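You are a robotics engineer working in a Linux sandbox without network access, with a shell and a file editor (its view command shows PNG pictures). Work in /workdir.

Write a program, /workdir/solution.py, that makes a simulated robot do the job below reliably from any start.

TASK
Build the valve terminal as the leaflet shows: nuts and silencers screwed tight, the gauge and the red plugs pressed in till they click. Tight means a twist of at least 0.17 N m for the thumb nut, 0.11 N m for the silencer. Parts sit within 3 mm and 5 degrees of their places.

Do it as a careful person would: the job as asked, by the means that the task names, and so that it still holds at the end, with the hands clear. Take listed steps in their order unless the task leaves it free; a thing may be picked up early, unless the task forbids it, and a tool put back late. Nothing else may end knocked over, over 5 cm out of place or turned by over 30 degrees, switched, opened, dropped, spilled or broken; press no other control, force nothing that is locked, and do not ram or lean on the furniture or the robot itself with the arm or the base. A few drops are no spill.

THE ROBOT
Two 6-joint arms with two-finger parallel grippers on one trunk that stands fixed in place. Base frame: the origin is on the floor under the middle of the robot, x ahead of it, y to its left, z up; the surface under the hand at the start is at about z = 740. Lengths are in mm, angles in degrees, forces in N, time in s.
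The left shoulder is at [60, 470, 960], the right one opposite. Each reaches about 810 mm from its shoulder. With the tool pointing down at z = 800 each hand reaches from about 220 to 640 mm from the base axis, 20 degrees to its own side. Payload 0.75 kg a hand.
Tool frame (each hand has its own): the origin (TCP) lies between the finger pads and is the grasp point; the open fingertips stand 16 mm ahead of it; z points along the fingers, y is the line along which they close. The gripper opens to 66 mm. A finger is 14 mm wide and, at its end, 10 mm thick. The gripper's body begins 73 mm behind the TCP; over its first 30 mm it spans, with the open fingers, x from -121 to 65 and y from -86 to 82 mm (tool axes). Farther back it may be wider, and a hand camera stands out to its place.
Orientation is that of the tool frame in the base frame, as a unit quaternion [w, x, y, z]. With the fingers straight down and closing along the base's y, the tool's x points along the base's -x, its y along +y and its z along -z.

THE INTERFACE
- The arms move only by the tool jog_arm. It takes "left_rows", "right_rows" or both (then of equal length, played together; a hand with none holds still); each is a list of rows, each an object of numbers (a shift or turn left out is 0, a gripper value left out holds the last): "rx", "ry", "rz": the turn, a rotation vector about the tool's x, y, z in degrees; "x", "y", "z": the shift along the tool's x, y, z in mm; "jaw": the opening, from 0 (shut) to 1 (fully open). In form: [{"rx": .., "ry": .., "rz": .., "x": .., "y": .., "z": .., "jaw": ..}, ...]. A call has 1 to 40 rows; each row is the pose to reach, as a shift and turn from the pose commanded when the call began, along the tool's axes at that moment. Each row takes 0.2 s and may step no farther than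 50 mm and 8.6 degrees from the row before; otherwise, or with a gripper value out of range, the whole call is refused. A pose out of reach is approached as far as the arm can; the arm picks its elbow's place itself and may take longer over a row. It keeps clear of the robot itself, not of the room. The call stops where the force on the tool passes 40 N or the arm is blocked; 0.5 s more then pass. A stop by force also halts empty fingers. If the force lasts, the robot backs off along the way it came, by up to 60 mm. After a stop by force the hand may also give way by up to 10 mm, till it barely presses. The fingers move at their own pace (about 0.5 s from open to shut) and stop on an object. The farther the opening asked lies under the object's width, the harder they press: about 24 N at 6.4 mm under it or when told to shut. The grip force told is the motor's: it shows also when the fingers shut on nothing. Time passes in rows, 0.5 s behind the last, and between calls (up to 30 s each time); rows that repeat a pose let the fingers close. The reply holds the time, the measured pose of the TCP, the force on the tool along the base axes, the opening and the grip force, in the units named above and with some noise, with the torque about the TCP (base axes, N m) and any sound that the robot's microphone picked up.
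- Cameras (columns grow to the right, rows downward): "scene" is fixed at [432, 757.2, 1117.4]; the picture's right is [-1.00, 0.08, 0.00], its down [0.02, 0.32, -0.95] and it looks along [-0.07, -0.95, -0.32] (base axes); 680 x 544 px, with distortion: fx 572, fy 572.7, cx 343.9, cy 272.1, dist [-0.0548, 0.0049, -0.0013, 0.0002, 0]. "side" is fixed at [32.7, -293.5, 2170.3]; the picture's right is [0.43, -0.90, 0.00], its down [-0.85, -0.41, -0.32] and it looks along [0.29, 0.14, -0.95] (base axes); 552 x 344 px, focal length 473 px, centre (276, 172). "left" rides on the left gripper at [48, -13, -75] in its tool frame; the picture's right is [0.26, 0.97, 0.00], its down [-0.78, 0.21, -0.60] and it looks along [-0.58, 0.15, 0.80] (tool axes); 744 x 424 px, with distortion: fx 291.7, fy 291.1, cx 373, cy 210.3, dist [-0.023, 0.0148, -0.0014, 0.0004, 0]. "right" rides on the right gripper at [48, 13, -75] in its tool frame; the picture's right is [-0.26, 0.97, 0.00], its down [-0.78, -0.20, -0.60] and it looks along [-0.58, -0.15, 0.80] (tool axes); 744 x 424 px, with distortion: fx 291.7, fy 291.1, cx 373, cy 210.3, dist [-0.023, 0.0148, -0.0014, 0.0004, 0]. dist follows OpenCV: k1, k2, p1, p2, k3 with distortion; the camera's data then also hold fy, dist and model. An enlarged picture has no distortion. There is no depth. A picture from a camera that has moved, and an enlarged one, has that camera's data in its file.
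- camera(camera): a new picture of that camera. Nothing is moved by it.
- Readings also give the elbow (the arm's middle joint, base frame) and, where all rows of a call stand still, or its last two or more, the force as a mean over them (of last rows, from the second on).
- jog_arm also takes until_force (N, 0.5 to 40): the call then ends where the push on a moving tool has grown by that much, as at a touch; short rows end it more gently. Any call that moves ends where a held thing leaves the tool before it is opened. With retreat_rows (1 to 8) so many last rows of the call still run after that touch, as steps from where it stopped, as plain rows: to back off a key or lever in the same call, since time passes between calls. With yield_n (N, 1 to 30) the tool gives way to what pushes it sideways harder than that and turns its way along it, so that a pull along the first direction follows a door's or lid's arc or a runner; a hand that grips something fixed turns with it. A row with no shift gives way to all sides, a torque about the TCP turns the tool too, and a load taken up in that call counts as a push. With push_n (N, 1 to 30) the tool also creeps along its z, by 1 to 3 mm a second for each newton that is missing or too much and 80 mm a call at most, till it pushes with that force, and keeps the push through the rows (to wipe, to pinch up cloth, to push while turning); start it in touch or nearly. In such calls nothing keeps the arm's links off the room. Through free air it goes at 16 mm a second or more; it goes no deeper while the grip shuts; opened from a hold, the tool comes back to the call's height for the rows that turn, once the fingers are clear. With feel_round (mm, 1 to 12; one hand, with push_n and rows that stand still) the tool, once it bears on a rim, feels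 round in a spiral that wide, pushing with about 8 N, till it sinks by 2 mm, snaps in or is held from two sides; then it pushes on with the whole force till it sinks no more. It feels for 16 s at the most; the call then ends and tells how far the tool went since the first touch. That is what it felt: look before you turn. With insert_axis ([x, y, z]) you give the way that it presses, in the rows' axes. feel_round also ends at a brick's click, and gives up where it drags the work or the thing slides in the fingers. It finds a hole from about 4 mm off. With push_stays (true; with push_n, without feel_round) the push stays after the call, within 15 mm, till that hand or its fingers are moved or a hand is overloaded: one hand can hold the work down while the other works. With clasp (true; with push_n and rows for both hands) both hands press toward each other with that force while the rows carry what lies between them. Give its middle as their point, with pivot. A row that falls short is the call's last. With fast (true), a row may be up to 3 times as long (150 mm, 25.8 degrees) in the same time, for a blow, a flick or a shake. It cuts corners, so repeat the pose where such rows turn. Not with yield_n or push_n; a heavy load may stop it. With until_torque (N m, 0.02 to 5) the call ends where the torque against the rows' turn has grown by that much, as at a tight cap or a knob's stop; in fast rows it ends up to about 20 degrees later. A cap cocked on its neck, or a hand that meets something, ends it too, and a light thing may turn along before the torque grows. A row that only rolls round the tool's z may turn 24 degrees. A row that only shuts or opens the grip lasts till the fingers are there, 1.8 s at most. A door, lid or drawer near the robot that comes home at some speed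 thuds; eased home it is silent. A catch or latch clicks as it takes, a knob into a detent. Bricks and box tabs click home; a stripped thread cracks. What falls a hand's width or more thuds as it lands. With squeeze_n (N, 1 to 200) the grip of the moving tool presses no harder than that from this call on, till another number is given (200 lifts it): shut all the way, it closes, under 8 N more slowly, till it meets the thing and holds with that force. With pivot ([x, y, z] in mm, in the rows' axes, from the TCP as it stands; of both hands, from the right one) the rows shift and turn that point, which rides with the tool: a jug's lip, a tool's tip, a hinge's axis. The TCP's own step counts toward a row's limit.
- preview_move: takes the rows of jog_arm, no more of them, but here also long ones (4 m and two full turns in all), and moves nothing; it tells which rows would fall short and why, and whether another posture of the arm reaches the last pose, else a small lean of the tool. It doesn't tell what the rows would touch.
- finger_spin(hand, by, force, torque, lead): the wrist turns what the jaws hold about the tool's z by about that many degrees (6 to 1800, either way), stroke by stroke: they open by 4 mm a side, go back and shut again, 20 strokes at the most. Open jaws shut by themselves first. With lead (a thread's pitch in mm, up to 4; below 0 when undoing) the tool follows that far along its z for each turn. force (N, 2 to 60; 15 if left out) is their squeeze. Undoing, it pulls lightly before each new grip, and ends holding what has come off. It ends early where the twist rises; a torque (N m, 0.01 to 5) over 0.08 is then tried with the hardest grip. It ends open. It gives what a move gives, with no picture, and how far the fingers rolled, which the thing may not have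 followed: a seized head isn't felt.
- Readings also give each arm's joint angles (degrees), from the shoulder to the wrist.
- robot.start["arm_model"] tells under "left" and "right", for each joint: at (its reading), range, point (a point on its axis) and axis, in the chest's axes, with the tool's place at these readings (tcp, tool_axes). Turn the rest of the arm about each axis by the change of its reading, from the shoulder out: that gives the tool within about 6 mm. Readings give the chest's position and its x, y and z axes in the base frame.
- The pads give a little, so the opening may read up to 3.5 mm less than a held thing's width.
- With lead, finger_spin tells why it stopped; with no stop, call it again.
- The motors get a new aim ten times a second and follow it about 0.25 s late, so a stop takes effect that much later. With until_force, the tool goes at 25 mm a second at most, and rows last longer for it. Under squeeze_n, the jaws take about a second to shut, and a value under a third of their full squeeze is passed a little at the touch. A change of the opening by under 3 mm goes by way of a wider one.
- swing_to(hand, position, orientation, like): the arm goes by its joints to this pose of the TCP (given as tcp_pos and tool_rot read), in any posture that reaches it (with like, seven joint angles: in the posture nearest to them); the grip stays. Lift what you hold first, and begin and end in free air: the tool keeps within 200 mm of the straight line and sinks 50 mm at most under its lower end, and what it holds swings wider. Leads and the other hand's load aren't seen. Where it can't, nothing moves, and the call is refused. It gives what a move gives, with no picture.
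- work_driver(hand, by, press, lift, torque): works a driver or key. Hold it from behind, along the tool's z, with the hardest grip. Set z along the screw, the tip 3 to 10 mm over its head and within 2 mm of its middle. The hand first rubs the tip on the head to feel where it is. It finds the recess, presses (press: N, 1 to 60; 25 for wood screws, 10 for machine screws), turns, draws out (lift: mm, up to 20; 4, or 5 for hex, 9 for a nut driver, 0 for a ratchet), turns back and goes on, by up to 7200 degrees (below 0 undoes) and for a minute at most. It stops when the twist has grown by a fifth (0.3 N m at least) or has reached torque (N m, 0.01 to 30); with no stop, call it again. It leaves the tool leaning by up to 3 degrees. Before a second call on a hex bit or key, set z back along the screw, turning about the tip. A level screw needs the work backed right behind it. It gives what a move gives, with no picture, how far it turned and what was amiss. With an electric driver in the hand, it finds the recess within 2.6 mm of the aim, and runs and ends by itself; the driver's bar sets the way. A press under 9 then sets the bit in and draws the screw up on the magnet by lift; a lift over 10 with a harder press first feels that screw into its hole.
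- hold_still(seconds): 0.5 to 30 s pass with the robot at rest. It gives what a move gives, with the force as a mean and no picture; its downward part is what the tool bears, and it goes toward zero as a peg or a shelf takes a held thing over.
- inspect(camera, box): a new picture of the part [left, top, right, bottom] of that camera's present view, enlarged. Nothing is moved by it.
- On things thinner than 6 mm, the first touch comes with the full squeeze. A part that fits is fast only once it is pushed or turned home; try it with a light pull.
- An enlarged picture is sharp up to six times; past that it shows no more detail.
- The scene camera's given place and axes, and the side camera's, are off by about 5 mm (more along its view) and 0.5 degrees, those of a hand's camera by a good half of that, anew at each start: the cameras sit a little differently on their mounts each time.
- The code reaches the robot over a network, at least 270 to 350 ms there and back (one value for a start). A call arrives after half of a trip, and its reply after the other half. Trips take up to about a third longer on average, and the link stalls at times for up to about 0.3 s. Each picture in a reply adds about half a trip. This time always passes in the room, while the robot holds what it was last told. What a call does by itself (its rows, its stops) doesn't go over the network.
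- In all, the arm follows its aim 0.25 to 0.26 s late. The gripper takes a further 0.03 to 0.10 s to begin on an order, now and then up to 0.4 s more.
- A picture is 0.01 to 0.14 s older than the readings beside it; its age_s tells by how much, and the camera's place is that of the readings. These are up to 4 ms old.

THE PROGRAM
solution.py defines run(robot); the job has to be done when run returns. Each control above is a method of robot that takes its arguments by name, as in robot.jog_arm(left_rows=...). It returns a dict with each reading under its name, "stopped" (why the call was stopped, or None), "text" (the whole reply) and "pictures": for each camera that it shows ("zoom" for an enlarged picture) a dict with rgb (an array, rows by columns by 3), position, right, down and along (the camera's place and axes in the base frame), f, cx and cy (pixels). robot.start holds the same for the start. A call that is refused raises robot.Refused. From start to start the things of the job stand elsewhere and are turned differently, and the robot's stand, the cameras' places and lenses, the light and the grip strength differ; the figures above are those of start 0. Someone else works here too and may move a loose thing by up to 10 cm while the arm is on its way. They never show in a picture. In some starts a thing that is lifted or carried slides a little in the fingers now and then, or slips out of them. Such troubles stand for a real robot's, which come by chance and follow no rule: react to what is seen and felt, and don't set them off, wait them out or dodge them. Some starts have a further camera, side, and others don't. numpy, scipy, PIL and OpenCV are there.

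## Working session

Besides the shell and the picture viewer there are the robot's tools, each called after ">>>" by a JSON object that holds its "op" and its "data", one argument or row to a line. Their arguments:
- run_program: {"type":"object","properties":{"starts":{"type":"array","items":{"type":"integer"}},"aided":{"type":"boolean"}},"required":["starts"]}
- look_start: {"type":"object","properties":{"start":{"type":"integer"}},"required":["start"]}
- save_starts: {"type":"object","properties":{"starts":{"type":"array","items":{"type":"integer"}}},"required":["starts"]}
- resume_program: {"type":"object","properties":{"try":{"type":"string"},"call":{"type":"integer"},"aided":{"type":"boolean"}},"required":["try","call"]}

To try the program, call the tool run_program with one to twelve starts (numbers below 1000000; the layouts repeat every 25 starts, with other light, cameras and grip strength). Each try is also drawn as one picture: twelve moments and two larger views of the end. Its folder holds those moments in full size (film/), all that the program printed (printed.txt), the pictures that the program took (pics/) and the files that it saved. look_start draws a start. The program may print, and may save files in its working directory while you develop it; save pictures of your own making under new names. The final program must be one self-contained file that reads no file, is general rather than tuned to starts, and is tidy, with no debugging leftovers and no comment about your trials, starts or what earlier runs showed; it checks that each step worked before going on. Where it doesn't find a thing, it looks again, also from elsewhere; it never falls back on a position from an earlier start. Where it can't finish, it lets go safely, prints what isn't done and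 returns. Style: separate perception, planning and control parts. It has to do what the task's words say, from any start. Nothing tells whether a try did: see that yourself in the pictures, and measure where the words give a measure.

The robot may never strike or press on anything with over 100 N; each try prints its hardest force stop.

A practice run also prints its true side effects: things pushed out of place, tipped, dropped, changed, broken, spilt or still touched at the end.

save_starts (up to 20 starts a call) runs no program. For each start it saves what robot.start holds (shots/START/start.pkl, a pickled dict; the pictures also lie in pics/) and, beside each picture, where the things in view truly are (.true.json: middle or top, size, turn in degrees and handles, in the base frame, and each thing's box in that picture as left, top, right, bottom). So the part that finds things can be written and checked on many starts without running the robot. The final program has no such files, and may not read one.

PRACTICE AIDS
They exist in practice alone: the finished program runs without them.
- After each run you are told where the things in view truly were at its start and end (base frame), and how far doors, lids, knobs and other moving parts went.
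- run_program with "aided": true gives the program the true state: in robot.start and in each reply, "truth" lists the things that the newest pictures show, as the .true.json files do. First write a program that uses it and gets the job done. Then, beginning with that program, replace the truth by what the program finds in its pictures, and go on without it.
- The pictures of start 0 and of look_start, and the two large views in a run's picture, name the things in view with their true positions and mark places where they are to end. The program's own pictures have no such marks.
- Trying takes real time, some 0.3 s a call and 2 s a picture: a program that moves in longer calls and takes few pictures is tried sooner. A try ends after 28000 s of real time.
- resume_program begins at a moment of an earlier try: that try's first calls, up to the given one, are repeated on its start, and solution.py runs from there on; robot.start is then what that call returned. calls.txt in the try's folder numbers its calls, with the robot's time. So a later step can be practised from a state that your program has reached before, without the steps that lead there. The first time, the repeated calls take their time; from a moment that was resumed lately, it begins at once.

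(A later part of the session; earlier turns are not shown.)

```bash
cd /workdir; cat src/50* src/42*
```

```text
# ======================================================================================
# Planning: clear ways for the hands
# ======================================================================================

FINGER_POINTS = skin(FINGER_ENDS + finger_solids(0), 8)
HOUSING_POINTS = skin(HOUSING, 26)


def finger_points(opening):
    return FINGER_POINTS + np.outer(np.sign(FINGER_POINTS[:, 1]), Y) * opening / 2


class Terrain:
    """Maps of how high things stand, seen from above, with their outlines widened by three margins."""

    TIGHT, NEAR, WIDE = 1.0, 6.0, 13.0
    CORNER, SIZE = np.array([100, -900]), np.array([950, 1500])

    def __init__(self, bodies):
        pieces = [apply(body.frame, np.r_[solid.bottom, solid.top])
                  for body in bodies + [Body(DECK, np.eye(4))] for solid in body.shape.solids if not solid.painted]
        self.maps = {margin: np.full(self.SIZE[::-1], TABLE_TOP, np.float32)
                     for margin in (self.TIGHT, self.NEAR, self.WIDE)}
        for corners in sorted(pieces, key=lambda corners: corners[:, 2].max()):
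            outline = cv2.convexHull(np.round(corners[:, :2] - self.CORNER).astype(np.int32))
            for margin, heights in self.maps.items():
                cv2.fillConvexPoly(heights, outline, corners[:, 2].max())
                cv2.polylines(heights, [outline], True, corners[:, 2].max(), int(2 * margin))

    def height(self, points, margin):
        x, y = (np.clip(points[..., axis] + (0.5 - self.CORNER[axis]), 0, self.SIZE[axis] - 1).astype(int)
                for axis in (0, 1))
        return self.maps[margin][y, x]

    def gap(self, points, margin):
        """How high above the terrain the lowest point of each set stays."""
        return np.min(points[..., 2] - self.height(points, margin), axis=-1)

    def lift(self, points):
        """How far each set of points must rise to pass over all that is known, and over any part that has been moved."""
        return 24 - np.minimum(self.gap(points, self.WIDE), points[..., 2].min(-1) - TABLE_TOP - 36)

    def crowding(self, tools, opening, give=0.0):
        """A cost for each pose of a hand that comes down from above; infinite where it would touch something."""
        costs = np.full(len(tools), np.inf)
        for first in range(0, len(tools), 2000):
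            chosen = np.arange(first, min(first + 2000, len(tools)))
            chosen = chosen[self.gap(apply(tools[chosen], HOUSING_POINTS), self.WIDE) > 6 - give]
            fingers = apply(tools[chosen], finger_points(opening))
            costs[chosen] = np.where(self.gap(fingers, self.TIGHT) > -give,
                                     np.clip((2.5 - self.gap(fingers, self.NEAR)) / 6, 0, 1), np.inf)
        return costs

    def free_rolls(self, tool, opening, most):
        """The first and last of the longest run of rolls, up to `most` either way, in which the hand touches nothing."""
        rolls = span(most, 3)
        is_free = np.isfinite(self.crowding(tool @ yawed(rolls), opening))
        runs = [run[free] for run, free in zip(*(np.split(values, np.nonzero(~is_free)[0]) for values in (rolls, is_free)))]
        longest = max(runs, key=len)
        return (longest[0], longest[-1]) if len(longest) else (0.0, 0.0)


def route(terrain, linkage, start, goal, points):
    """Poses of the tool from one set of joint angles to another, lifted so that `points` of it stay clear."""
    count = int(np.abs((goal - start) * [2, 2, 2, 1, 1, 0.7]).max() / 5) + 2
    tools = np.array([linkage.forward(joints) for joints in np.linspace(start, goal, count)])
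    floor = uniform_filter1d(maximum_filter1d(tools[:, 2, 3] + terrain.lift(apply(tools, points)), 9), 7)
    return raised(tools, np.maximum(floor - tools[:, 2, 3], 0))


def view_pose(calibration, hand, target, distance, yaw, tilt):
    """A pose of the hand in which its camera sees the target above the fingers, leaned till the arm reaches it."""
    tool = hand_pose((0, 0, 0), yaw if hand == "right" else -yaw, tilt)
    tool = moved(tool, -apply(tool @ calibration.mount(hand), distance * unit(np.array([0, -0.4, 1]))))
    sideways = unit(np.cross(target - calibration.linkages[hand].shoulder, Z))
    tools = pose(target) @ turned(sideways, np.arange(0, 45, 5)) @ tool
    joints = calibration.joints_for(hand, tools)
    return tools[np.argmax((joints[:, 2] > 35) & (joints[:, 4] > 15))]


# ======================================================================================
# Planning: grasps, and where to set a part down when no one grasp brings it to its seat
# ======================================================================================

@dataclass
class Grasp:
    """The tool's pose in a part's frame, and the part's width between the fingers."""
    tool: np.ndarray
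    width: float


@dataclass
class Pick:
    """How to take a part: the hand, its pose and its opening on the way down, and how the part will sit in it."""
    hand: str
    tool: np.ndarray
    opening: float
    grasp: Grasp
    cost: float


@functools.cache
def grasps_of(kind):
    """All grasps to choose from: the tool's poses, the widths, and a cost that favours a deep hold."""
    tools, widths, costs = [], [], []
    for pinch in kind.pinches:
        closing = pose(rotation=turn_between(Y, pinch.axis))
        across = kind.is_round and pinch.axis[2] == 0
        flips = yawed(np.arange(0, 360, 15)) @ closing if across else closing @ yawed([0, 180])
        extra = np.hypot(*pinch.point[:2]) / 10 + 2 * (kind.is_round and not across)
        for overlap, cost in ((10.0, 0.0), (5.5, 0.2), (1.7, 0.7), (0.2, 1.5)):
            leans = turned(Y, np.arange(0, 360, 7.5)) @ pose((0, 0, overlap - FINGERTIP))
            more = (pose(pinch.point) @ flips[:, None] @ leans).reshape(-1, 4, 4)
            tools.append(more)
            widths += [pinch.width] * len(more)
            costs += [cost + extra] * len(more)
    return np.concatenate(tools), np.array(widths), np.array(costs)


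def strain(joints, tools):
    """A cost for each posture: a stretched arm and a slanting hand are less exact."""
    _, shoulder, elbow, forearm, pitch, roll = np.abs(np.moveaxis(joints, -1, 0))
    slant = np.degrees(np.arccos(np.clip(-tools[..., 2, 2], -1, 1)))
    cost = (np.maximum(75 - elbow, 0) / 30) ** 2 + (slant / 45) ** 2 + (forearm / 90) ** 2 + (roll / 330) ** 2
    cost += np.maximum(shoulder - 64, 0) ** 2 / 10
    possible = (shoulder < 69.2) & (elbow > 26) & (elbow < 155) & (forearm < 90) & (abs(pitch - 66) < 50) & (roll < 160)
    return np.where(possible, cost, np.inf)


class Plan:
    """The cheapest chain of picks and placings that brings a loose part to its step's seat.

    `places` are the poses in which the part may be let go, the seats first, and `to_go` is what it costs from there.
    Without a step, any free place will do that lies away from the part `away_from`."""

    STOP_COST = 2.5
    SEAT_WEIGHT = 3.0
    PICK_ROOM, SEAT_ROOM = 16.0, 8.0

    def __init__(self, world, part, step, away_from=None):
        self.part, self.step, self.kind, self.away_from = part, step, part.kind, away_from
        self.calibration, self.station = world.calibration, world.station
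        self.terrain = Terrain(world.bodies(without=part))
        self.grasps, self.widths, self.grasp_costs = grasps_of(self.kind)
        seats = np.zeros((0, 4, 4))
        if step is not None:
            seats = world.station @ step.seat @ yawed(np.arange(0, 360, self.kind.alike or 15))
        self.seats = len(seats)
        self.places = np.concatenate([seats, self._stops(world.station)])
        self.to_go = np.where((np.arange(len(self.places)) < self.seats) | (step is None), 0.0, np.inf)
        costs = self._place_costs(self.grasps, self.widths) + self.grasp_costs / 2
        for _ in range(4):
            self.onward = np.min(costs + self.to_go[:, None], axis=1)
            self.to_go = np.minimum(self.to_go, self.STOP_COST + np.min(costs + self.onward[:, None], axis=(0, 2)))

    def _stops(self, station):
        """Free poses on the mat, at spots that are handy for the left hand, for the right one and for both."""
        spots = apply(station, grid(np.arange(MAT_X[0] + 45, 300, 15), np.arange(-520, MAT_Y[1] - 60, 15),
                                    [-MANIFOLD_HEIGHT]))
        room = np.concatenate([circle(radius, 0) for radius in np.arange(5, min(self.kind.shape.radius, 25) + 18, 10)])
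        spots = spots[self.terrain.gap(spots[:, None] + room, Terrain.WIDE) > -2]
        if self.away_from is not None:
            spots = spots[np.linalg.norm(spots - self.away_from.frame[:3, 3], axis=1) > self.away_from.kind.shape.radius + 90]
        left, right = (np.linalg.norm((spots - linkage.shoulder)[:, :2], axis=1)
                       for linkage in self.calibration.linkages.values())
        detour = np.linalg.norm(spots - station[:3, 3], axis=1) / 4
        rests = self.kind.rests()
        frames = (yawed(np.arange(0, 360, 30))[:, None] @ rests[:1 if self.part.frame[2, 2] > 0.9 else 2]).reshape(-1, 4, 4)
        outline, stops = skin(self.kind.shape.solids, 12), []
        for awkwardness in (np.abs(left - 430) + detour, np.abs(right - 430) + detour, np.maximum(left, right)):
            taken = []
            for spot in spots[np.argsort(awkwardness)]:
                if all(np.linalg.norm(spot - other) > 55 for other in taken):
                    points = apply(moved(frames, spot), outline)
                    on_mat = apply(inverse(station), points)[..., 0].min(1) > MAT_X[0] - 0.25 * self.kind.shape.radius
                    free = on_mat & (self.terrain.height(points, Terrain.WIDE).max(1) < spot[2] + 2)
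                    stops += list(moved(frames[free], spot))
                    taken += [spot] * int(free.any())
                    if len(taken) == 2:
                        break
        return np.reshape(stops, (-1, 4, 4))

    def _costs(self, frames, grasps, openings, slant, give=0.0):
        """Costs by hand, frame and grasp of the hand being there, slanting by at most so much."""
        costs = np.full((len(HANDS), len(frames), len(grasps)), np.inf)
        upright = frames[:, 2, :3] @ grasps[:, :3, 2].T < -np.cos(np.radians(slant))
        level = np.abs(frames[:, 2, :3] @ grasps[:, :3, 1].T) < 0.13 + 0.1 * give
        for opening in np.unique(openings):
            frame, grasp = np.nonzero(upright & level & (openings == opening))
            tools = frames[frame] @ grasps[grasp]
            strains = np.array([strain(self.calibration.joints_for(hand, tools), tools) for hand in HANDS])
            reached = np.isfinite(strains).any(0)
            strains[:, reached] += self.terrain.crowding(tools[reached], min(opening, FULL_OPENING), give)
            costs[:, frame, grasp] = strains
        return costs

    def _place_costs(self, grasps, widths, give=0.0):
        stops = self._costs(self.places[self.seats:], grasps, widths + self.PICK_ROOM, 58, give)
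        if self.step is None:
            return stops
        slant = (31 if self.step.fixing == "set" else 2) + 2 * give
        seats = self._costs(self.places[:self.seats], grasps, widths + self.SEAT_ROOM, slant, give) * self.SEAT_WEIGHT
        return np.concatenate([seats, stops], axis=1)

    def _poses_when_held(self):
        """Where the part may be once the fingers have shut, each with the least opening and a cost.

        A long part that is out of reach as it lies is taken askew: the closing fingers turn it and rake it in."""
        frame, shape = self.part.frame, self.kind.shape
        yield frame, 0.0, 0.0
        if self.kind.is_round or frame[2, 2] < 0.9:
            return
        middle, outline = apply(frame, shape.middle), skin(shape.solids, 12)
        narrow = self.kind.pinches[0]
        for size, side, rake in itertools.product((0, 10, 20, 30, 40), (1, -1), (0, 1, -1)):
            sine, cosine = np.sin(np.radians(size)), np.cos(np.radians(size))
            spare = FULL_OPENING / 2 - (narrow.width / 2 + 18 * sine) / cosine - 5
            shift = rake * spare * about(Z, side * size) @ frame[:3, :3] @ narrow.axis
            sweep = pose(middle + np.linspace(0 * Z, shift, 12)) @ yawed(np.linspace(0, side * size, 12)) @ moved(frame, -middle)
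            if spare > 0 and self.terrain.gap(apply(sweep[3:], outline), Terrain.NEAR).min() > -3:
                yield sweep[-1], FULL_OPENING, 1.5 + size / 10 + abs(rake) / 2

    def pick(self, hands_now):
        """The best way to take the part, or None. `hands_now` gives the pose in which each hand is."""
        best = None
        for frame, opening, cost in self._poses_when_held():
            if best is not None and best.cost < cost + 3:
                continue
            openings = np.clip(self.widths + self.PICK_ROOM, opening, FULL_OPENING)
            costs = cost + self._costs(frame[None], self.grasps, openings, 58)[:, 0] + self.onward + self.grasp_costs / 2
            if opening:
                costs[:, self.widths != self.widths[0]] = np.inf
            tools = frame @ self.grasps
            for index, hand in enumerate(HANDS):
                likeness = np.einsum("nij,ij->n", tools[:, :3, :3], hands_now[hand][:3, :3])
                costs[index] += 0.15 * np.sqrt(np.maximum(3 - likeness, 0))
            index, grasp = np.unravel_index(costs.argmin(), costs.shape)
            if costs[index, grasp] < (np.inf if best is None else best.cost):
                best = Pick(HANDS[index], tools[grasp], openings[grasp], Grasp(self.grasps[grasp], self.widths[grasp]),
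                            costs[index, grasp])
        return best

    def place(self, hand, grasp):
        """Where to bring the part as it is held now, and whether that is its seat; None when nowhere will do."""
        costs = self._place_costs(grasp.tool[None], np.array([grasp.width]), give=1.5)[HANDS.index(hand), :, 0]
        index = np.argmin(costs + np.minimum(self.to_go, 100))
        return (self.places[index], index < self.seats) if np.isfinite(costs[index]) else (None, False)

    def anywhere(self, hand, grasp):
        """A pose low over a free spot for a part that is held in a way in which it can't be stood up."""
        tools = hand_pose(self.places[self.seats:, :3, 3])
        points = np.r_[apply(inverse(grasp.tool), skin(self.kind.shape.solids, 12)), finger_points(grasp.width)]
        rise = -self.terrain.gap(apply(tools, points), Terrain.NEAR)
        tools = raised(tools, rise)
        costs = np.minimum(strain(self.calibration.joints_for(hand, tools), tools), 100) + rise
        return tools[costs.argmin()] @ inverse(grasp.tool)


@dataclass
class Strokes:
    """How a hand screws a part: its pose when the part is home and the wrist unrolled, and its free range of roll."""
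    tool: np.ndarray
    opening: float
    first: float
    last: float

    ROOM, MOST_ROLL = 14.0, 162.0

    @classmethod
    def plan(cls, world, hand, step):
        calibration = world.calibration
        tool = hand_pose(apply(world.station @ step.seat, (0, 0, step.thread.hold + FINGERTIP)))
        tool = tool @ yawed(-calibration.joints_for(hand, tool)[5] * calibration.linkages[hand].sense[5])
        opening, terrain = step.kind.pinches[0].width + cls.ROOM, Terrain(world.bodies(without=step))
        runs = [terrain.free_rolls(raised(tool, -spare), opening + 2.5 * spare, cls.MOST_ROLL) for spare in (2, 1, 0, -2)]
        return cls(tool, opening, *next((run for run in runs if run[1] - run[0] > 60), (-45.0, 45.0)))


# ======================================================================================
# Perception: where the hands and their cameras truly are
# ======================================================================================

def read_pose(reply, hand):
    w, x, y, z = reply[hand + "_tool_rot"]
    return pose(reply[hand + "_tcp_pos"], Rotation.from_quat([x, y, z, w]).as_matrix())


class Calibration:
    """Each joint's offset, each camera's shift on its mount and the manifold's pose, from sightings of the manifold."""

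    ARM_DOUBT = (1.5, 1.5, 2.0, 4.0, 4.0, 4.0, 2.5, 2.5, 2.5, 0.3, 0.3, 0.3)
    MANIFOLD_DOUBT = (200.0, 200.0, 1.0, 0.005, 0.005, 20.0)
    AHEAD = pose((400, -60, TABLE_TOP + MANIFOLD_HEIGHT))
    MISFIT = spread(0.3, 0.3, 0.3, 0.12, 0.12, 0.1)

    def __init__(self, start):
        self.linkages = {hand: Linkage(hand, start) for hand in HANDS}
        self.nominal_mounts = {hand: inverse(read_pose(start, hand)) @ Picture(start["pictures"][hand]).frame
                               for hand in HANDS}
        self.prior = spread(*(2 * self.ARM_DOUBT + self.MANIFOLD_DOUBT))
        self.covariance = self.prior
        self.values = np.zeros(30)
        self.sightings = []

    def offsets(self, hand):
        return self.values[12 * HANDS.index(hand):][:6]

    def mount(self, hand):
        return self.nominal_mounts[hand] @ twist_pose(self.values[12 * HANDS.index(hand) + 6:][:6])

    def tool(self, hand, joints):
        return self.linkages[hand].forward(joints + self.offsets(hand))

    def joints_for(self, hand, tools):
        return self.linkages[hand].backward(tools) - self.offsets(hand)

    def camera(self, hand, joints):
        return self.tool(hand, joints) @ self.mount(hand)

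    def joints_of_picture(self, hand, picture, near):
        return self.linkages[hand].backward(picture.frame @ inverse(self.nominal_mounts[hand]), near)

    def knows(self, hand):
        return sum(sighting[0] == hand for sighting in self.sightings)

    @property
    def station(self):
        return self.AHEAD @ twist_pose(self.values[24:])

    def _predict(self, hand, joints):
        """The manifold's pose in the camera's frame, and how each value moves it in its own frame."""
        seen = inverse(self.camera(hand, joints)) @ self.station
        jacobian = np.zeros((6, 30))
        first = 12 * HANDS.index(hand)
        twists = self.linkages[hand].twists(joints + self.offsets(hand))
        jacobian[:, first:first + 6] = -adjoint(inverse(self.station)) @ twists
        jacobian[:, first + 6:first + 12] = -adjoint(inverse(seen))
        jacobian[:, 24:] = np.eye(6)
        return seen, jacobian

    def expect(self, hand, joints):
        """The manifold's pose in the camera's frame, with its covariance."""
        seen, jacobian = self._predict(hand, joints)
        return seen, jacobian @ self.covariance @ jacobian.T + 4 * self.MISFIT

    def learn(self, hand, joints, fit):
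        weight = np.linalg.inv(np.linalg.inv(fit.information + 1e-6 * np.eye(6)) + self.MISFIT)
        self.sightings.append((hand, joints, fit.frame, weight))
        for _ in range(6):
            information = np.linalg.inv(self.prior)
            pull = -information @ self.values
            for hand, joints, frame, weight in self.sightings:
                seen, jacobian = self._predict(hand, joints)
                miss = pose_twist(inverse(seen) @ frame)
                if len(self.sightings) > 8:
                    weight = weight / (1 + miss @ weight @ miss / 30)
                information += jacobian.T @ weight @ jacobian
                pull += jacobian.T @ weight @ miss
            self.covariance = np.linalg.inv(information)
            step = self.covariance @ pull
            self.values = self.values + step
            if np.abs(step).max() < 0.2:
                break


def onto_level(picture, camera, pixels, height):
    """Where the rays through the pixels meet the level plane at that height."""
    rays = picture.rays(np.asarray(pixels, float)) @ camera[:3, :3].T
    return camera[:3, 3] + rays * ((height - camera[2, 3]) / np.minimum(rays[..., 2:], -1e-3))


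def find_port_grid(picture, camera):
    """The manifold's pose in the camera's frame, from the two rows of blue ports; None when they don't show."""
    red, green, blue = np.moveaxis(picture.rgb.astype(np.float32) + 8, 2, 0)
    mask = (blue > 1.4 * red) & (blue > 1.12 * green) & (blue > 60)
    stats = cv2.connectedComponentsWithStats(mask.astype(np.uint8))[2][1:]
    whole = picture.shows(stats[:, :2], 1) & picture.shows(stats[:, :2] + stats[:, 2:4], 1)
    stats = stats[whole & (stats[:, 4] > 15) & (stats[:, 4] < 2500)]
    pixels = stats[:, :2] + (stats[:, 2:4] - 1) / 2
    top = TABLE_TOP + MANIFOLD_HEIGHT
    spots = onto_level(picture, camera, pixels, top + PORT_TOP) @ [1, 1j, 0]
    ports = grid(PORTS, VALVE_PLACES, [PORT_TOP - 0.5])
    gaskets = grid((-12, 4, 20), VALVE_PLACES, [0])[None] + 6 * Y
    pattern = (ports - ports[0]) @ [1, 1j, 0]
    lens = np.array([[picture.f, 0, picture.centre[0]], [0, picture.f, picture.centre[1]], [0, 0, 1]])
    best, darkest = None, 0.9
    for first, last in itertools.permutations(spots, 2):
        scale = (last - first) / pattern[4]
        misses = np.abs((first + scale * pattern)[:, None] - spots)
        met = misses.min(1) < 6
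        if not 0.7 < abs(scale) < 1.4 or met.sum() < 9:
            continue
        guess = inverse(camera) @ pose((first.real, first.imag, top)) @ yawed(np.angle(scale, True)) @ pose(-ports[0])
        vector, shift = cv2.solvePnPRefineLM(ports[met], pixels[misses.argmin(1)[met]], lens, None,
                                             cv2.Rodrigues(guess[:3, :3])[0], guess[:3, 3:].copy())
        frame = pose(shift[:, 0], cv2.Rodrigues(vector)[0])
        brightness = np.mean(picture.colours_at(picture.project(apply(frame, gaskets)), 1)[..., 0])
        beside = np.mean(picture.colours_at(picture.project(apply(frame, gaskets + 8 * Y)), 0.5)[..., 0])
        if brightness / beside < darkest:
            best, darkest = frame, brightness / beside
    return best
```

```bash
cd /workdir; cat src/30*; cat exp/dev.py exp/main.py exp/cfg.py; cat nt mk; ls runs/025_start52
```

```text
# ======================================================================================
# Perception: pictures, and fitting a shape's edges to them
# ======================================================================================

COLOUR_AXES = np.array([[1 / 3, 1 / 3, 1 / 3], [0.8, -0.8, 0], [-0.4, -0.4, 0.8]], np.float32)


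class Picture:
    """A picture without distortion. `frame` is the camera's pose: x right, y down, z along."""

    def __init__(self, data):
        self.f, self.centre = float(data["f"]), np.array([data["cx"], data["cy"]], float)
        rgb = np.ascontiguousarray(data["rgb"][..., :3])
        if data.get("dist") is not None:
            lens = np.array([[self.f, 0, data["cx"] - 0.5], [0, data["fy"], data["cy"] - 0.5], [0, 0, 1]])
            plain = np.array([[self.f, 0, data["cx"] - 0.5], [0, self.f, data["cy"] - 0.5], [0, 0, 1]])
            maps = cv2.initUndistortRectifyMap(lens, np.array(data["dist"]), None, plain, rgb.shape[1::-1], cv2.CV_32F)
            rgb = cv2.remap(rgb, *maps, cv2.INTER_CUBIC, borderMode=cv2.BORDER_REPLICATE)
        self.centre -= 0.5
        self.rgb = rgb
        self.size = np.array(rgb.shape[1::-1])
        axes = np.column_stack([data["right"], data["down"], data["along"]])
        self.frame = pose(data["position"], Rotation.from_matrix(axes).as_matrix())
        self._blurred = {}

    def mat_colour(self):
        """The colour in which the mat shows, or None when little of it does."""
        colours = self.rgb[::4, ::4].reshape(-1, 3).astype(float)
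        red, green, blue = colours.T
        mat = colours[(green > 1.1 * red) & (green < 1.65 * red) & (green > 0.97 * blue) & (green > 60)]
        return np.median(mat, axis=0) if len(mat) > 0.04 * len(colours) else None

    def balance(self, mat_colour):
        """Takes out the camera's brightness and colour cast."""
        rgb = self.rgb * (np.array(MAT) / mat_colour)
        glare = self.rgb.max(2) > 250
        rgb[glare] = rgb[glare].max(1, keepdims=True)
        self.rgb = np.clip(rgb.round(), 0, 255).astype(np.uint8)

    def project(self, points):
        """Pixels of points given in the camera's frame."""
        return points[..., :2] / np.maximum(points[..., 2:], 1e-3) * self.f + self.centre

    def rays(self, pixels):
        flat = (pixels - self.centre) / self.f
        return np.concatenate([flat, np.ones_like(flat[..., :1])], -1)

    def shows(self, pixels, margin=0.0):
        return np.all((pixels >= margin) & (pixels <= self.size - 1 - margin), axis=-1)

    def colours_at(self, pixels, blur):
        """Brightness and two colour differences at a two-dimensional array of pixels."""
        if blur not in self._blurred:
            self._blurred[blur] = cv2.GaussianBlur(self.rgb.astype(np.float32) @ COLOUR_AXES.T, (0, 0), blur)
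        pixels = pixels.astype(np.float32)
        return cv2.remap(self._blurred[blur], pixels, None, cv2.INTER_LINEAR, borderMode=cv2.BORDER_REPLICATE)


@dataclass
class Hits:
    depth: np.ndarray
    body: np.ndarray
    solid: np.ndarray
    normal: np.ndarray
    colour: np.ndarray


def cast_rays(bodies, rays):
    """What rays from the camera meet first; the bodies' frames are given in the camera's frame."""
    count = len(rays)
    hits = Hits(np.full(count, np.inf), np.full(count, -1), np.full(count, -1), np.zeros((count, 3)),
                np.zeros((count, 3)))
    for index, body in enumerate(bodies):
        rotation = body.frame[:3, :3]
        depth, solid, normal = body.shape.cast(-body.frame[:3, 3] @ rotation, rays @ rotation)
        nearer = depth < hits.depth
        hits.depth[nearer], hits.body[nearer], hits.solid[nearer] = depth[nearer], index, solid[nearer]
        hits.normal[nearer] = normal[nearer] @ rotation.T
        hits.colour[nearer] = body.shape.colours[solid[nearer]]
    return hits


def expected_colours(hits, up):
    """The colours that hits should show, and by how much the light may change their brightness."""
    level = np.clip(hits.normal @ up, 0, 1)
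    colours = hits.colour @ COLOUR_AXES.T * (0.62 + 0.38 * level)[:, None]
    return colours, colours[:, 0] * (0.3 - 0.18 * level) + 4


@dataclass
class EdgeSamples:
    """Points on a shape's visible edges, with the change of colour that is expected across each."""
    edge: np.ndarray
    share: np.ndarray
    points: np.ndarray
    pixels: np.ndarray
    normals: np.ndarray
    contrast: np.ndarray

    def pick(self, chosen):
        return EdgeSamples(*(values[chosen] for values in vars(self).values()))


def sample_edges(picture, body, others, up, step, guard):
    """Samples the body's edges, leaving out what is hidden or lies within `guard` pixels of a nearer thing."""
    shape = body.shape
    edges = shape.facing_edges(inverse(body.frame)[:3, 3])
    ends = apply(body.frame, shape.edge_ends[edges])
    lengths = np.linalg.norm(ends[:, 1] - ends[:, 0], axis=1) * picture.f / np.maximum(ends[..., 2].mean(1), 40)
    along = np.r_[0, np.cumsum(lengths)]
    marks = np.arange(step / 2, along[-1], step)
    which = np.searchsorted(along, marks) - 1
    share = (marks - along[which]) / lengths[which]
    direction = ends[which, 1] - ends[which, 0]
    seen = ends[which, 0] + share[:, None] * direction
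    pixels = picture.project(seen)
    tangent = picture.project(seen + 0.1 * unit(direction)) - pixels
    normals = unit(tangent[:, ::-1] * [1, -1])
    samples = EdgeSamples(edges[which], share, apply(inverse(body.frame), seen), pixels, normals, seen)
    samples = samples.pick((seen[:, 2] > 15) & picture.shows(pixels, 4))
    if len(samples.edge) > 1500:
        samples = samples.pick(np.linspace(0, len(samples.edge) - 1, 1500).astype(int))
    count, depth = len(samples.edge), samples.contrast[:, 2]
    offsets = np.array([-1.0, 1.0, 0.0, -guard, guard])[:, None, None]
    hits = cast_rays([body] + others, picture.rays((samples.pixels + offsets * samples.normals).reshape(-1, 2)))
    colours, doubt = expected_colours(hits, up)
    colours, doubt = colours.reshape(5, count, 3), doubt.reshape(5, count)
    owner, solid, near = hits.body.reshape(5, count), hits.solid.reshape(5, count), hits.depth.reshape(5, count)
    normal = hits.normal.reshape(5, count, 3)
    visible = (near[2] > depth - 0.4) & ((owner[:2] == 0) & (solid[:2] == shape.edge_owner[samples.edge])).any(0)
    visible &= ~((owner[3:] > 0) & (near[3:] < depth - 2 - 3 * guard * depth / picture.f)).any(0)
    contrast = colours[1] - colours[0]
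    visible &= (np.abs(contrast).sum(1) > 6) | (np.sum(normal[0] * normal[1], 1) < 0.5)
    contrast[:, 0] = np.sign(contrast[:, 0]) * np.maximum(np.abs(contrast[:, 0]) - 0.8 * (doubt[0] + doubt[1]), 0)
    contrast[(owner[:2] < 0).any(0)] = 0
    samples.contrast = contrast
    return samples.pick(visible)


def edge_response(picture, samples, pixels, pitch):
    """How strongly the picture shows each sample's edge at pixels (samples x places x 2), from 0 to 1."""
    across = samples.normals[:, None] * pitch
    change = picture.colours_at(pixels + across, 0.8 * pitch) - picture.colours_at(pixels - across, 0.8 * pitch)
    known = np.linalg.norm(samples.contrast, axis=1) > 10
    signed = np.einsum("npk,nk->np", change, unit(samples.contrast))
    strength = np.where(known[:, None], np.maximum(signed, 0), 0.6 * np.linalg.norm(change, axis=2))
    return strength / (strength + 12)


def find_edges(picture, samples, pitch, reach):
    """The three best edges across each sample: their offsets in pixels and their strengths."""
    offsets = np.arange(-reach - 1, reach + 2) * pitch
    response = edge_response(picture, samples, samples.pixels[:, None] + offsets[:, None] * samples.normals[:, None],
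                             pitch)
    before, here, after = response[:, :-2], response[:, 1:-1], response[:, 2:]
    peaks = np.where((here > before) & (here >= after) & (here > 0.17), here, 0)
    places = offsets[1:-1] + pitch * 0.5 * (before - after) / np.minimum(before - 2 * here + after, -1e-6)
    best = np.argsort(-peaks, axis=1)[:, :3]
    strengths = np.take_along_axis(peaks, best, 1)
    return np.where(strengths > 0, np.take_along_axis(places, best, 1), 1e3), strengths


def best_shift(picture, samples, pitch, reach):
    """The shift of all samples within the picture at which they meet the most edges."""
    samples = samples.pick(np.linspace(0, len(samples.edge) - 1, min(len(samples.edge), 250)).astype(int))
    line = np.arange(-int(reach / pitch), int(reach / pitch) + 1) * pitch
    shifts = np.stack(np.meshgrid(line, line), -1).reshape(-1, 2)
    scores = edge_response(picture, samples, samples.pixels[:, None] + shifts, pitch).mean(0)
    return shifts[np.argmax(scores * (1 - 0.15 * np.sum(shifts ** 2, 1) / reach ** 2))]


def pixel_jacobian(picture, frame, points, normals):
    """How far points move along their normals in the picture for a twist in the body's frame."""
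    seen = apply(frame, points)
    pull = np.c_[normals, -np.sum(normals * seen[:, :2], 1) / seen[:, 2]] * (picture.f / seen[:, 2:])
    pull = pull @ frame[:3, :3]
    return np.c_[pull, np.radians(np.cross(points, pull))]


@dataclass
class Fit:
    """A shape's pose in the camera's frame; `information` is what the pictures alone tell of its twist."""
    frame: np.ndarray
    information: np.ndarray
    support: float
    samples: int


def fit_shape(pictures, shape, guess, prior, others, up, slack):
    """Fits the shape to pictures taken from one place.

    `guess` is its pose in the camera's frame, `prior` the covariance of a twist about that pose, `others`
    are the bodies round it, and `slack` (mm) is how far to the side it is looked for."""
    frame, weight_of_prior = guess, np.linalg.inv(prior)
    distance = max(apply(guess, shape.middle)[2], 60)
    sharpest = max(picture.f for picture in pictures)
    coarse = np.clip(slack * sharpest / distance / 6, 1, max(1, min(shape.radius, 25) * sharpest / distance / 12))
    pitches = [2 ** level for level in range(int(round(np.log2(coarse))), -1, -1)]
    samples = sample_edges(pictures[0], Body(shape, frame), others, up, 3, 2)
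    if len(samples.edge) > 10 and slack * pictures[0].f / distance > 4:
        pitch = max(1, int(pitches[0] * pictures[0].f / sharpest))
        shift = best_shift(pictures[0], samples, pitch, min(slack * pictures[0].f / distance, 25 * pitch))
        frame = moved(frame, np.r_[shift, 0] * np.median(apply(frame, samples.points)[:, 2]) / pictures[0].f)
    information, support, count = np.zeros((6, 6)), 0.0, 0
    for pitch, reach in [(pitches[0], 6)] + [(pitch, 4) for pitch in pitches] + [(1, 3)]:
        found = []
        for picture in pictures:
            own = max(1, int(round(pitch * picture.f / sharpest)))
            samples = sample_edges(picture, Body(shape, frame), others, up, 3, 2 + own * reach / 2)
            if len(samples.edge):
                found.append((picture, samples, own, *find_edges(picture, samples, own, reach)))
        if not found:
            return Fit(guess, np.zeros((6, 6)), 0.0, 0)
        for tolerance in reach * np.array([0.6, 0.45, 0.35, 0.3]):
            information, pull, agreeing, count = np.zeros((6, 6)), np.zeros(6), 0.0, 0
            for picture, samples, own, offsets, strengths in found:
                now = np.sum((picture.project(apply(frame, samples.points)) - samples.pixels) * samples.normals, 1)
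                misses = offsets - now[:, None]
                scale = np.maximum(tolerance * own, 0.12 * picture.f / distance)
                weights = strengths / (1 + (misses / scale) ** 2) ** 2
                chosen = weights.argmax(1)[:, None]
                miss, weight = np.take_along_axis(misses, chosen, 1)[:, 0], np.take_along_axis(weights, chosen, 1)[:, 0]
                noise = 0.5 * own + 0.1 * picture.f / distance
                weight = weight * min(1.0, 60 / len(miss)) / noise ** 2
                jacobian = pixel_jacobian(picture, frame, samples.points, samples.normals)
                information += jacobian.T @ (jacobian * weight[:, None])
                pull += jacobian.T @ (miss * weight)
                clear = np.linalg.norm(samples.contrast, axis=1) > 10
                agreeing += np.sum(clear & (np.abs(miss) < 1.2 + 0.35 * picture.f / distance))
                count += int(clear.sum())
            away = pose_twist(inverse(guess) @ frame)
            frame = frame @ twist_pose(np.linalg.solve(information + weight_of_prior, pull - weight_of_prior @ away))
            support = agreeing / max(count, 1)
    return Fit(frame, information, float(support), count)


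def dial_turn(picture, frame):
    """How far a fitted gauge must be turned about its axis to match the green arc on its dial."""
    ring = circle(ARC_RADIUS, DIAL_HEIGHT, corners=180)
    green = -picture.colours_at(picture.project(apply(frame, ring))[None], 1)[0, :, 1]
    return heading(np.clip((green - np.median(green)) / np.ptp(green) - 0.25, 0, 0.25) @ ring) - ARC_ANGLE


# ---- development only ----
import pickle, time, traceback
np.set_printoptions(precision=2, suppress=True, linewidth=200)
NOTES = []
CLOCK = [0, 0.0]
TRUTH = []
TIME_CAP = [1e9]
def note(*a):
    import io
    s = io.StringIO(); print('[%d %.0f]' % tuple(CLOCK), *[round(x, 2) if isinstance(x, float) else x for x in a], file=s); NOTES.append(s.getvalue())
def pack(reply):
    r = dict(reply)
    if r.get('pictures'):
        r['pictures'] = {k: {**{a: b for a, b in p.items() if a != 'rgb'}, 'png': cv2.imencode('.png', np.ascontiguousarray(p['rgb'][:, :, ::-1]), [cv2.IMWRITE_PNG_COMPRESSION, 1])[1]} for k, p in r['pictures'].items()}
    return r
def unpack(reply):
    r = dict(reply)
    if r.get('pictures'):
        r['pictures'] = {k: {**p, 'rgb': cv2.imdecode(p['png'], 1)[:, :, ::-1]} for k, p in r['pictures'].items()}
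    return r
class EndOfLog(BaseException): pass
def load_log(run):
    import glob
    with open(glob.glob('/workdir/runs/%s*/log.pkl' % run)[0], 'rb') as f:
        while True:
            try: x = pickle.load(f)
            except EOFError: return
            if isinstance(x, list): yield from x
            else: yield x
class Recorder:
    """Logs calls; the first `upto` calls are answered from an old log."""
    def __init__(s, robot, old=None, upto=0):
        s.robot, s.old, s.upto, s.n = robot, old, upto, 0
        s.start = unpack(next(old)[2]) if old else robot.start
        s.Refused = robot.Refused if robot else ValueError
        s.file = open('log.pkl', 'wb') if robot else None
        s.write(('start', {}, pack(s.start)))
    def write(s, entry):
        s.n += 1
        if s.file: pickle.dump(entry, s.file); s.file.flush()
    def __getattr__(s, name):
        def call(**kw):
            n = s.n; CLOCK[0] = n
            if n <= s.upto:
                entry = next(s.old, None)
                if entry is None: raise EndOfLog()
                if entry[0] != name: note('REPLAY DIFFERS', n, name, entry[0]); print(NOTES[-1]); raise EndOfLog()
                s.write(entry); r = entry[2]
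                if isinstance(r, str): raise s.Refused(r)
                r = unpack(r)
            else:
                if s.robot is None: raise EndOfLog()
                try: r = getattr(s.robot, name)(**kw)
                except s.Refused as e:
                    s.write((name, kw, str(e))); note('REFUSED', name, e); raise
                s.write((name, kw, pack(r)))
            if 'time' in r: CLOCK[1] = r['time']
            if name == 'camera': TRUTH[:] = r.get('truth') or []
            if name == 'inspect': TRUTH.extend(r.get('truth') or [])
            if CLOCK[1] > TIME_CAP[0]: print('time cap'); raise EndOfLog()
            extra = [l for l in r.get('text', '').split('\n') if l and not l.startswith(('time', 'left_', 'right_', 'chest', 'left joints allow', 'right joints allow', 'truth', 'stops so far'))]
            if extra and name not in ('camera', 'inspect'): note('TEXT', name, ' | '.join(extra)[:400])
            return r
        return call
REPLAY = None
def dev_run(robot, job):
    old, upto = (load_log(REPLAY[0]), REPLAY[1]) if REPLAY else (None, 0)
    rec = Recorder(robot, old, upto)
    try: job(rec)
    except EndOfLog: pass
    except Exception: note(traceback.format_exc()); print(traceback.format_exc()[-400:])
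    finally:
        note('CPU', time.process_time())
        if robot is not None: open('notes.txt', 'w').write(''.join(NOTES))
    return rec
DEV_STOP = True
DRAW = None
SHAPE_NAMES = {id(MANIFOLD): 'manifold', **{id(k.shape): k.name for k in KINDS}}
def draw(pic, bodies, others, up):
    im = pic.rgb[:, :, ::-1].copy()
    for i, b in enumerate(bodies):
        s = sample_edges(pic, b, bodies[:i] + bodies[i + 1:] + others, up, 3, 1)
        for p, c in zip(s.pixels, s.contrast):
            q = np.round(p).astype(int); im[q[1], q[0]] = (0, 255, 255) if np.linalg.norm(c) > 10 else (255, 0, 255)
    return im
def note_fit(eye, shape, guess, fit, others):
    note('fit', SHAPE_NAMES[id(shape)], fit.support, fit.samples, pose_twist(inverse(guess) @ fit.frame))
    if DRAW and DRAW[0] <= CLOCK[0] <= DRAW[1]:
        for k, pic in enumerate(eye.pictures):
            cv2.imwrite('/workdir/tmp/v/%04d_%d_%s_%d.png' % (CLOCK[0], len(NOTES), SHAPE_NAMES[id(shape)].split()[0], k), draw(pic, [Body(shape, fit.frame)], others, inverse(eye.camera)[:3, 2]))
def note_truth(tag, kind, frame, eye):
    names = {BAR: 'clamp bar', NUT: 'thumb nut', SILENCER: 'silencer', PLUG: 'blanking plug', GAUGE: 'pressure gauge', BLANK: 'blanking block'}
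    items = [t for t in TRUTH if t['name'] == names.get(kind, 'solenoid valve')]
    if frame is None: note('truth', tag, kind.name, 'unseen', [(t['centre'], t['yaw'], t['tilt']) for t in items][:3])
    elif items:
        middle = apply(frame, kind.shape.middle); t = min(items, key=lambda t: np.linalg.norm(middle - t['centre']))
        note('truth', tag, eye.hand, kind.name, middle - t['centre'], 'yaw', wrap(heading(frame[:, 0]) - t['yaw'] - 90), 'tilt', angle_between(frame[:3, 2], Z), t['tilt'], t['centre'], t['yaw'])
def run(robot): dev_run(robot, job)
Job.ATTEMPTS = 4
TIME_CAP[0] = 3300
#!/bin/bash
# nt RUN from to [pattern to drop]
awk -v a=$2 -v b=$3 '{n=substr($1,2)+0; if ($1 ~ /^\[[0-9]+$/) on=(n>=a && n<=b); if (on) print}' /workdir/runs/$1*/notes.txt | grep -v -E "${4:-steer|match|arrive|fit|held|so far: [0-9]*, the hardest at [0-9]* N$}" | sed 's/  */ /g; s/\[ /[/g; s/ \]/]/g' | cut -c1-230
#!/bin/bash
# mk [extra files] : builds a development solution.py
cd /workdir; cat src/[1-8]*.py exp/dev.py exp/main.py "$@" > solution.py; python3 -m py_compile solution.py
calls.txt
film
film.png
log.pkl
notes.txt
pics
printed.txt
solution.py
```

```bash
cd /workdir; grep -n -E "TROUBLE|DONE|TIGHT" runs/025_start52/notes.txt | cut -c1-160; echo; grep -n -E "TROUBLE|DONE|TIGHT" runs/025_start61/notes.txt | cut -c1-160; echo; grep -n -E "TROUBLE|DONE|TIGHT" runs/025_start62/notes.txt | cut -c1-160; echo; grep -n -E "TROUBLE|DONE|TIGHT" runs/025_start63/notes.txt | cut -c1-160
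```

```text
95:[106 222] DONE the blue valve on place 1
138:[157 293] DONE the green valve on place 2
209:[247 430] DONE the blue valve on place 4
241:[293 511] TROUBLE the orange valve on place 5 the right fingers met something on their way down
262:[325 607] TROUBLE the orange valve on place 5 the right fingers met something on their way down
315:[396 764] DONE the orange valve on place 5
386:[476 884] DONE the blanking block on place 3
421:[511 960] TROUBLE the clamp bar over the studs there is no place for the clamp bar as it is held
529:[631 1163] TROUBLE the clamp bar over the studs the clamp bar does not go in
591:[703 1345] TROUBLE the clamp bar over the studs the left fingers met something on their way down
699:[815 1532] TROUBLE the clamp bar over the studs the clamp bar does not go in

77:[87 202] DONE the blue valve on place 1
119:[137 272] DONE the green valve on place 2
157:[184 338] DONE the blue valve on place 4
218:[268 476] DONE the orange valve on place 5
262:[318 552] DONE the blanking block on place 3
373:[423 707] TROUBLE the clamp bar over the studs the clamp bar does not go in
468:[527 934] DONE the clamp bar over the studs
528:[605 1090] DONE the thumb nut on the left stud
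565:[650 1186] DONE the thumb nut on the right stud
621:[734 1360] TROUBLE the thumb nut on the right stud the left arm did not get where it should (stopped in row 5 (left hand): the held thing left the tool; the
638:[757 1395] TROUBLE the thumb nut on the right stud the left arm did not get where it should (stopped in row 1 (left hand): the held thing left the tool; the
676:[807 1471] TROUBLE the thumb nut on the right stud the left arm did not get where it should (stopped in row 3 (left hand): the held thing left the tool; the
786:[982 1809] TROUBLE the thumb nut on the right stud the thumb nut on the left stud has not come down to its seat

75:[86 208] DONE the blue valve on place 1
147:[166 322] DONE the green valve on place 2
207:[248 467] DONE the blue valve on place 4
278:[342 620] DONE the orange valve on place 5
363:[456 807] DONE the blanking block on place 3
467:[579 1027] DONE the clamp bar over the studs
495:[616 1105] DONE the thumb nut on the left stud
528:[657 1194] DONE the thumb nut on the right stud
552:[701 1293] TROUBLE the thumb nut on the right stud the right arm did not get where it should (stopped in row 8 (right hand): the force on the tool passed it
568:[728 1347] TROUBLE the thumb nut on the right stud the right arm did not get where it should (stopped in row 10 (right hand): the force on the tool passed i
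639:[864 1586] TIGHT the thumb nut on the left stud True
651:[889 1637] TROUBLE the thumb nut on the right stud the thumb nut on the right stud has not come down to its seat
664:[913 1677] TROUBLE the thumb nut on the right stud the thumb nut on the right stud has not come down to its seat

75:[87 196] DONE the blue valve on place 1
141:[174 330] DONE the green valve on place 2
206:[260 472] DONE the blue valve on place 4
241:[311 560] TROUBLE the orange valve on place 5 the right arm did not get where it should (stopped in row 8 (right hand): the held thing left the tool; the co
298:[387 714] DONE the orange valve on place 5
360:[469 845] DONE the blanking block on place 3
438:[557 990] DONE the clamp bar over the studs
461:[585 1061] TROUBLE the thumb nut on the left stud the right arm did not get where it should (stopped in row 18 (right hand): the force on the tool passed it
538:[691 1288] DONE the thumb nut on the left stud
576:[762 1460] TROUBLE the thumb nut on the right stud the thumb nut can't be grasped where it lies
691:[917 1783] DONE the thumb nut on the right stud
743:[1007 1972] TROUBLE the thumb nut on the right stud the fingers did not shut on the thumb nut on the right stud as they should
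765:[1029 2018] TROUBLE the thumb nut on the right stud the fingers did not shut on the thumb nut on the right stud as they should
776:[1045 2050] TROUBLE the thumb nut on the right stud the fingers did not shut on the thumb nut on the right stud as they should
```

```bash
cd /workdir; cat src/25*; cat tmp/show.py; cat tmp/logs.py; cat tmp/replay.py; cat tmp/pics.py
```

```text
# ======================================================================================
# The robot: the shape of a hand in the tool's frame, and the kinematics of an arm
# ======================================================================================

HANDS = ("left", "right")
FULL_OPENING = 66.0
FINGERTIP = 16.6
UPPER_ARM = (59.55, 300.0)
FOREARM = 300.0
WRIST_TO_TCP = 199.6

DECK = Shape([block((0, 170), (-700, 700), (TABLE_TOP, 835), BLACK)])
HOUSING = [block((-35, 35), (-80, 80), (-105, -73), BLACK), block((33, 65), (-26, 26), (-102, -72), BLACK),
           block((-121, -35), (-25, 25), (-145, -97), BLACK), block((-42, 42), (-42, 42), (-240, -105), BLACK)]
FINGER_ENDS = [block((-7, 7), y, (-6, FINGERTIP - 0.1), BLACK) for y in ((-10, -0.1), (0.1, 10))]


def finger_solids(opening):
    """Both fingers, from their tips back to the housing."""
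    sections = [(FINGERTIP, 5.2, 5.2, 0.4, 2.3), (-24, 17.4, 14.5, 3.5, 19), (-34, 25, 19, 5, 25), (-70, 31, 28, 7, 28)]
    solids = []
    for side in (np.eye(4), yawed(180)):
        rings = [apply(side, np.c_[[-wide, wide, narrow, -narrow], opening / 2 + np.repeat([inner, outer], 2), [z] * 4])
                 for z, wide, narrow, inner, outer in sections]
        solids += [Solid(back, front, BLACK) for front, back in itertools.pairwise(rings)]
    return solids


def hand_pose(position, yaw=0.0, tilt=0.0):
    """The tool pointing down with its camera toward the robot, then tilted to point ahead, then turned about z."""
    return pose(position, about(Z, yaw) @ about(Y, 180.0 - tilt))


class Linkage:
    """The nominal arm. Joints: waist, shoulder, elbow, forearm roll, wrist pitch, wrist roll."""

    def __init__(self, hand, start):
        model = start["arm_model"][hand]
        self.shoulder = np.array(model["point"][1]) + np.round(start["chest position"])
        self.sense = np.array([1, 1, 1, 1, 1, 1]) if hand == "right" else np.array([-1, 1, 1, -1, 1, -1])

    def _places(self, joints):
        q = joints * self.sense
        upper = about(Z, q[0]) @ about(Y, q[1])
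        elbow = self.shoulder + upper @ [UPPER_ARM[0], 0, UPPER_ARM[1]]
        fore = upper @ about(Y, q[2]) @ about(Z, q[3])
        wrist = elbow + FOREARM * fore[:, 2]
        tool = fore @ about(Y, q[4]) @ about(Z, q[5])
        return pose(elbow, upper), pose(wrist, fore), pose(wrist + WRIST_TO_TCP * tool[:, 2], tool)

    def forward(self, joints):
        return self._places(joints)[2]

    @staticmethod
    def reach(joints):
        """How far out from the shoulder the wrist is."""
        shoulder, elbow = np.radians(joints[1:3])
        return UPPER_ARM[0] * np.cos(shoulder) + UPPER_ARM[1] * np.sin(shoulder) + FOREARM * np.sin(shoulder + elbow)

    def twists(self, joints):
        """How one degree of each joint moves the tool: six columns of twists in the base frame."""
        elbow, wrist, tool = (frame[:3].T for frame in self._places(joints))
        axes = np.array([Z, elbow[1], elbow[1], wrist[2], wrist[1], tool[2]]) * self.sense[:, None]
        places = np.array([self.shoulder, self.shoulder, elbow[3], wrist[3], wrist[3], wrist[3]])
        return np.c_[np.radians(np.cross(places, axes)), axes].T

    def backward(self, tools, near=None):
        """Joint angles for poses of the tool, elbow up and wrist bent down; the arm stretches for those too far."""
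        x, y, z = np.moveaxis(tools[..., :3, 3] - WRIST_TO_TCP * tools[..., :3, 2] - self.shoulder, -1, 0)
        upper, offset = np.hypot(*UPPER_ARM), np.arctan2(*UPPER_ARM)
        bend = np.arccos(np.clip((x * x + y * y + z * z - upper ** 2 - FOREARM ** 2) / (2 * upper * FOREARM), -1, 1))
        lean = np.arctan2(np.hypot(x, y), z) - np.arctan2(FOREARM * np.sin(bend), upper + FOREARM * np.cos(bend))
        arm = np.degrees([np.arctan2(y, x), lean - offset, bend + offset])
        rest = about(Y, -arm[1] - arm[2]) @ about(Z, -arm[0]) @ tools[..., :3, :3]
        wrist = np.degrees([np.arctan2(rest[..., 1, 2], rest[..., 0, 2]), np.arccos(np.clip(rest[..., 2, 2], -1, 1)),
                            np.arctan2(rest[..., 2, 1], -rest[..., 2, 0])])
        joints = np.moveaxis(np.concatenate([arm, wrist]), 0, -1) * self.sense
        return joints if near is None else near + wrap(joints - near)
import sys,pickle,numpy as np
sys.path.insert(0,'/workdir/tmp')
from logs import load
L=load(sys.argv[1]); h=sys.argv[4] if len(sys.argv)>4 else 'right'
f=lambda v:' '.join('%g'%x for x in v)
for n in range(int(sys.argv[2]),min(len(L),int(sys.argv[3])+1)):
    name,kw,r=L[n]
    if isinstance(r,str): print(n,name,r); continue
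    if name in('camera','inspect'): continue
    rows=kw.get(h+'_rows',[])
    print(n,name[:3],len(rows) or '',' '.join('%s%.3g'%(k,v) for k,v in {**(rows[0] if rows else {}),**(rows[-1] if rows else {})}.items() if abs(v)>.05 or k=='jaw'),' '.join('%s=%s'%(k,v) for k,v in kw.items() if 'rows' not in k and name!='swing_to'),'|',f(r[h+'_tcp_pos']),'F',f(r[h+'_force']),'T',f(r[h+'_wrist_torque']),'w',r[h+'_gripper_width'],'q5',r[h+'_joint angles'][-1],r.get('heard') or '')
import pickle,glob
def load(run):
    L=[]
    with open(glob.glob('/workdir/runs/%s*/log.pkl'%run)[0],'rb') as f:
        while True:
            try: x=pickle.load(f)
            except EOFError: return L
            if isinstance(x,list): return x
            L.append(x)
import sys,os
run=sys.argv[1]
exec(open(f'/workdir/runs/{run}/solution.py').read())
REPLAY=(sys.argv[1],int(sys.argv[3])); DRAW=(int(sys.argv[2]),int(sys.argv[3]))
dev_run(None,job)
import sys,cv2,numpy as np
sys.path.insert(0,'/workdir/tmp'); from logs import load
# pics.py OUT RUN:call,call ...
ims=[]
for spec in sys.argv[2:]:
    run,calls=spec.split(':'); L=load(run)
    for n in map(int,calls.split(',')):
        for k,p in L[n][2]['pictures'].items():
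            im=cv2.resize(cv2.imdecode(p['png'],1),(558,318),interpolation=cv2.INTER_AREA); cv2.putText(im,'%s %d'%(run,n),(4,16),0,0.5,(0,255,255),1); ims.append(im)
    del L
while len(ims)%3: ims.append(0*ims[0])
cv2.imwrite(sys.argv[1],np.vstack([np.hstack(ims[i:i+3]) for i in range(0,len(ims),3)]))
```

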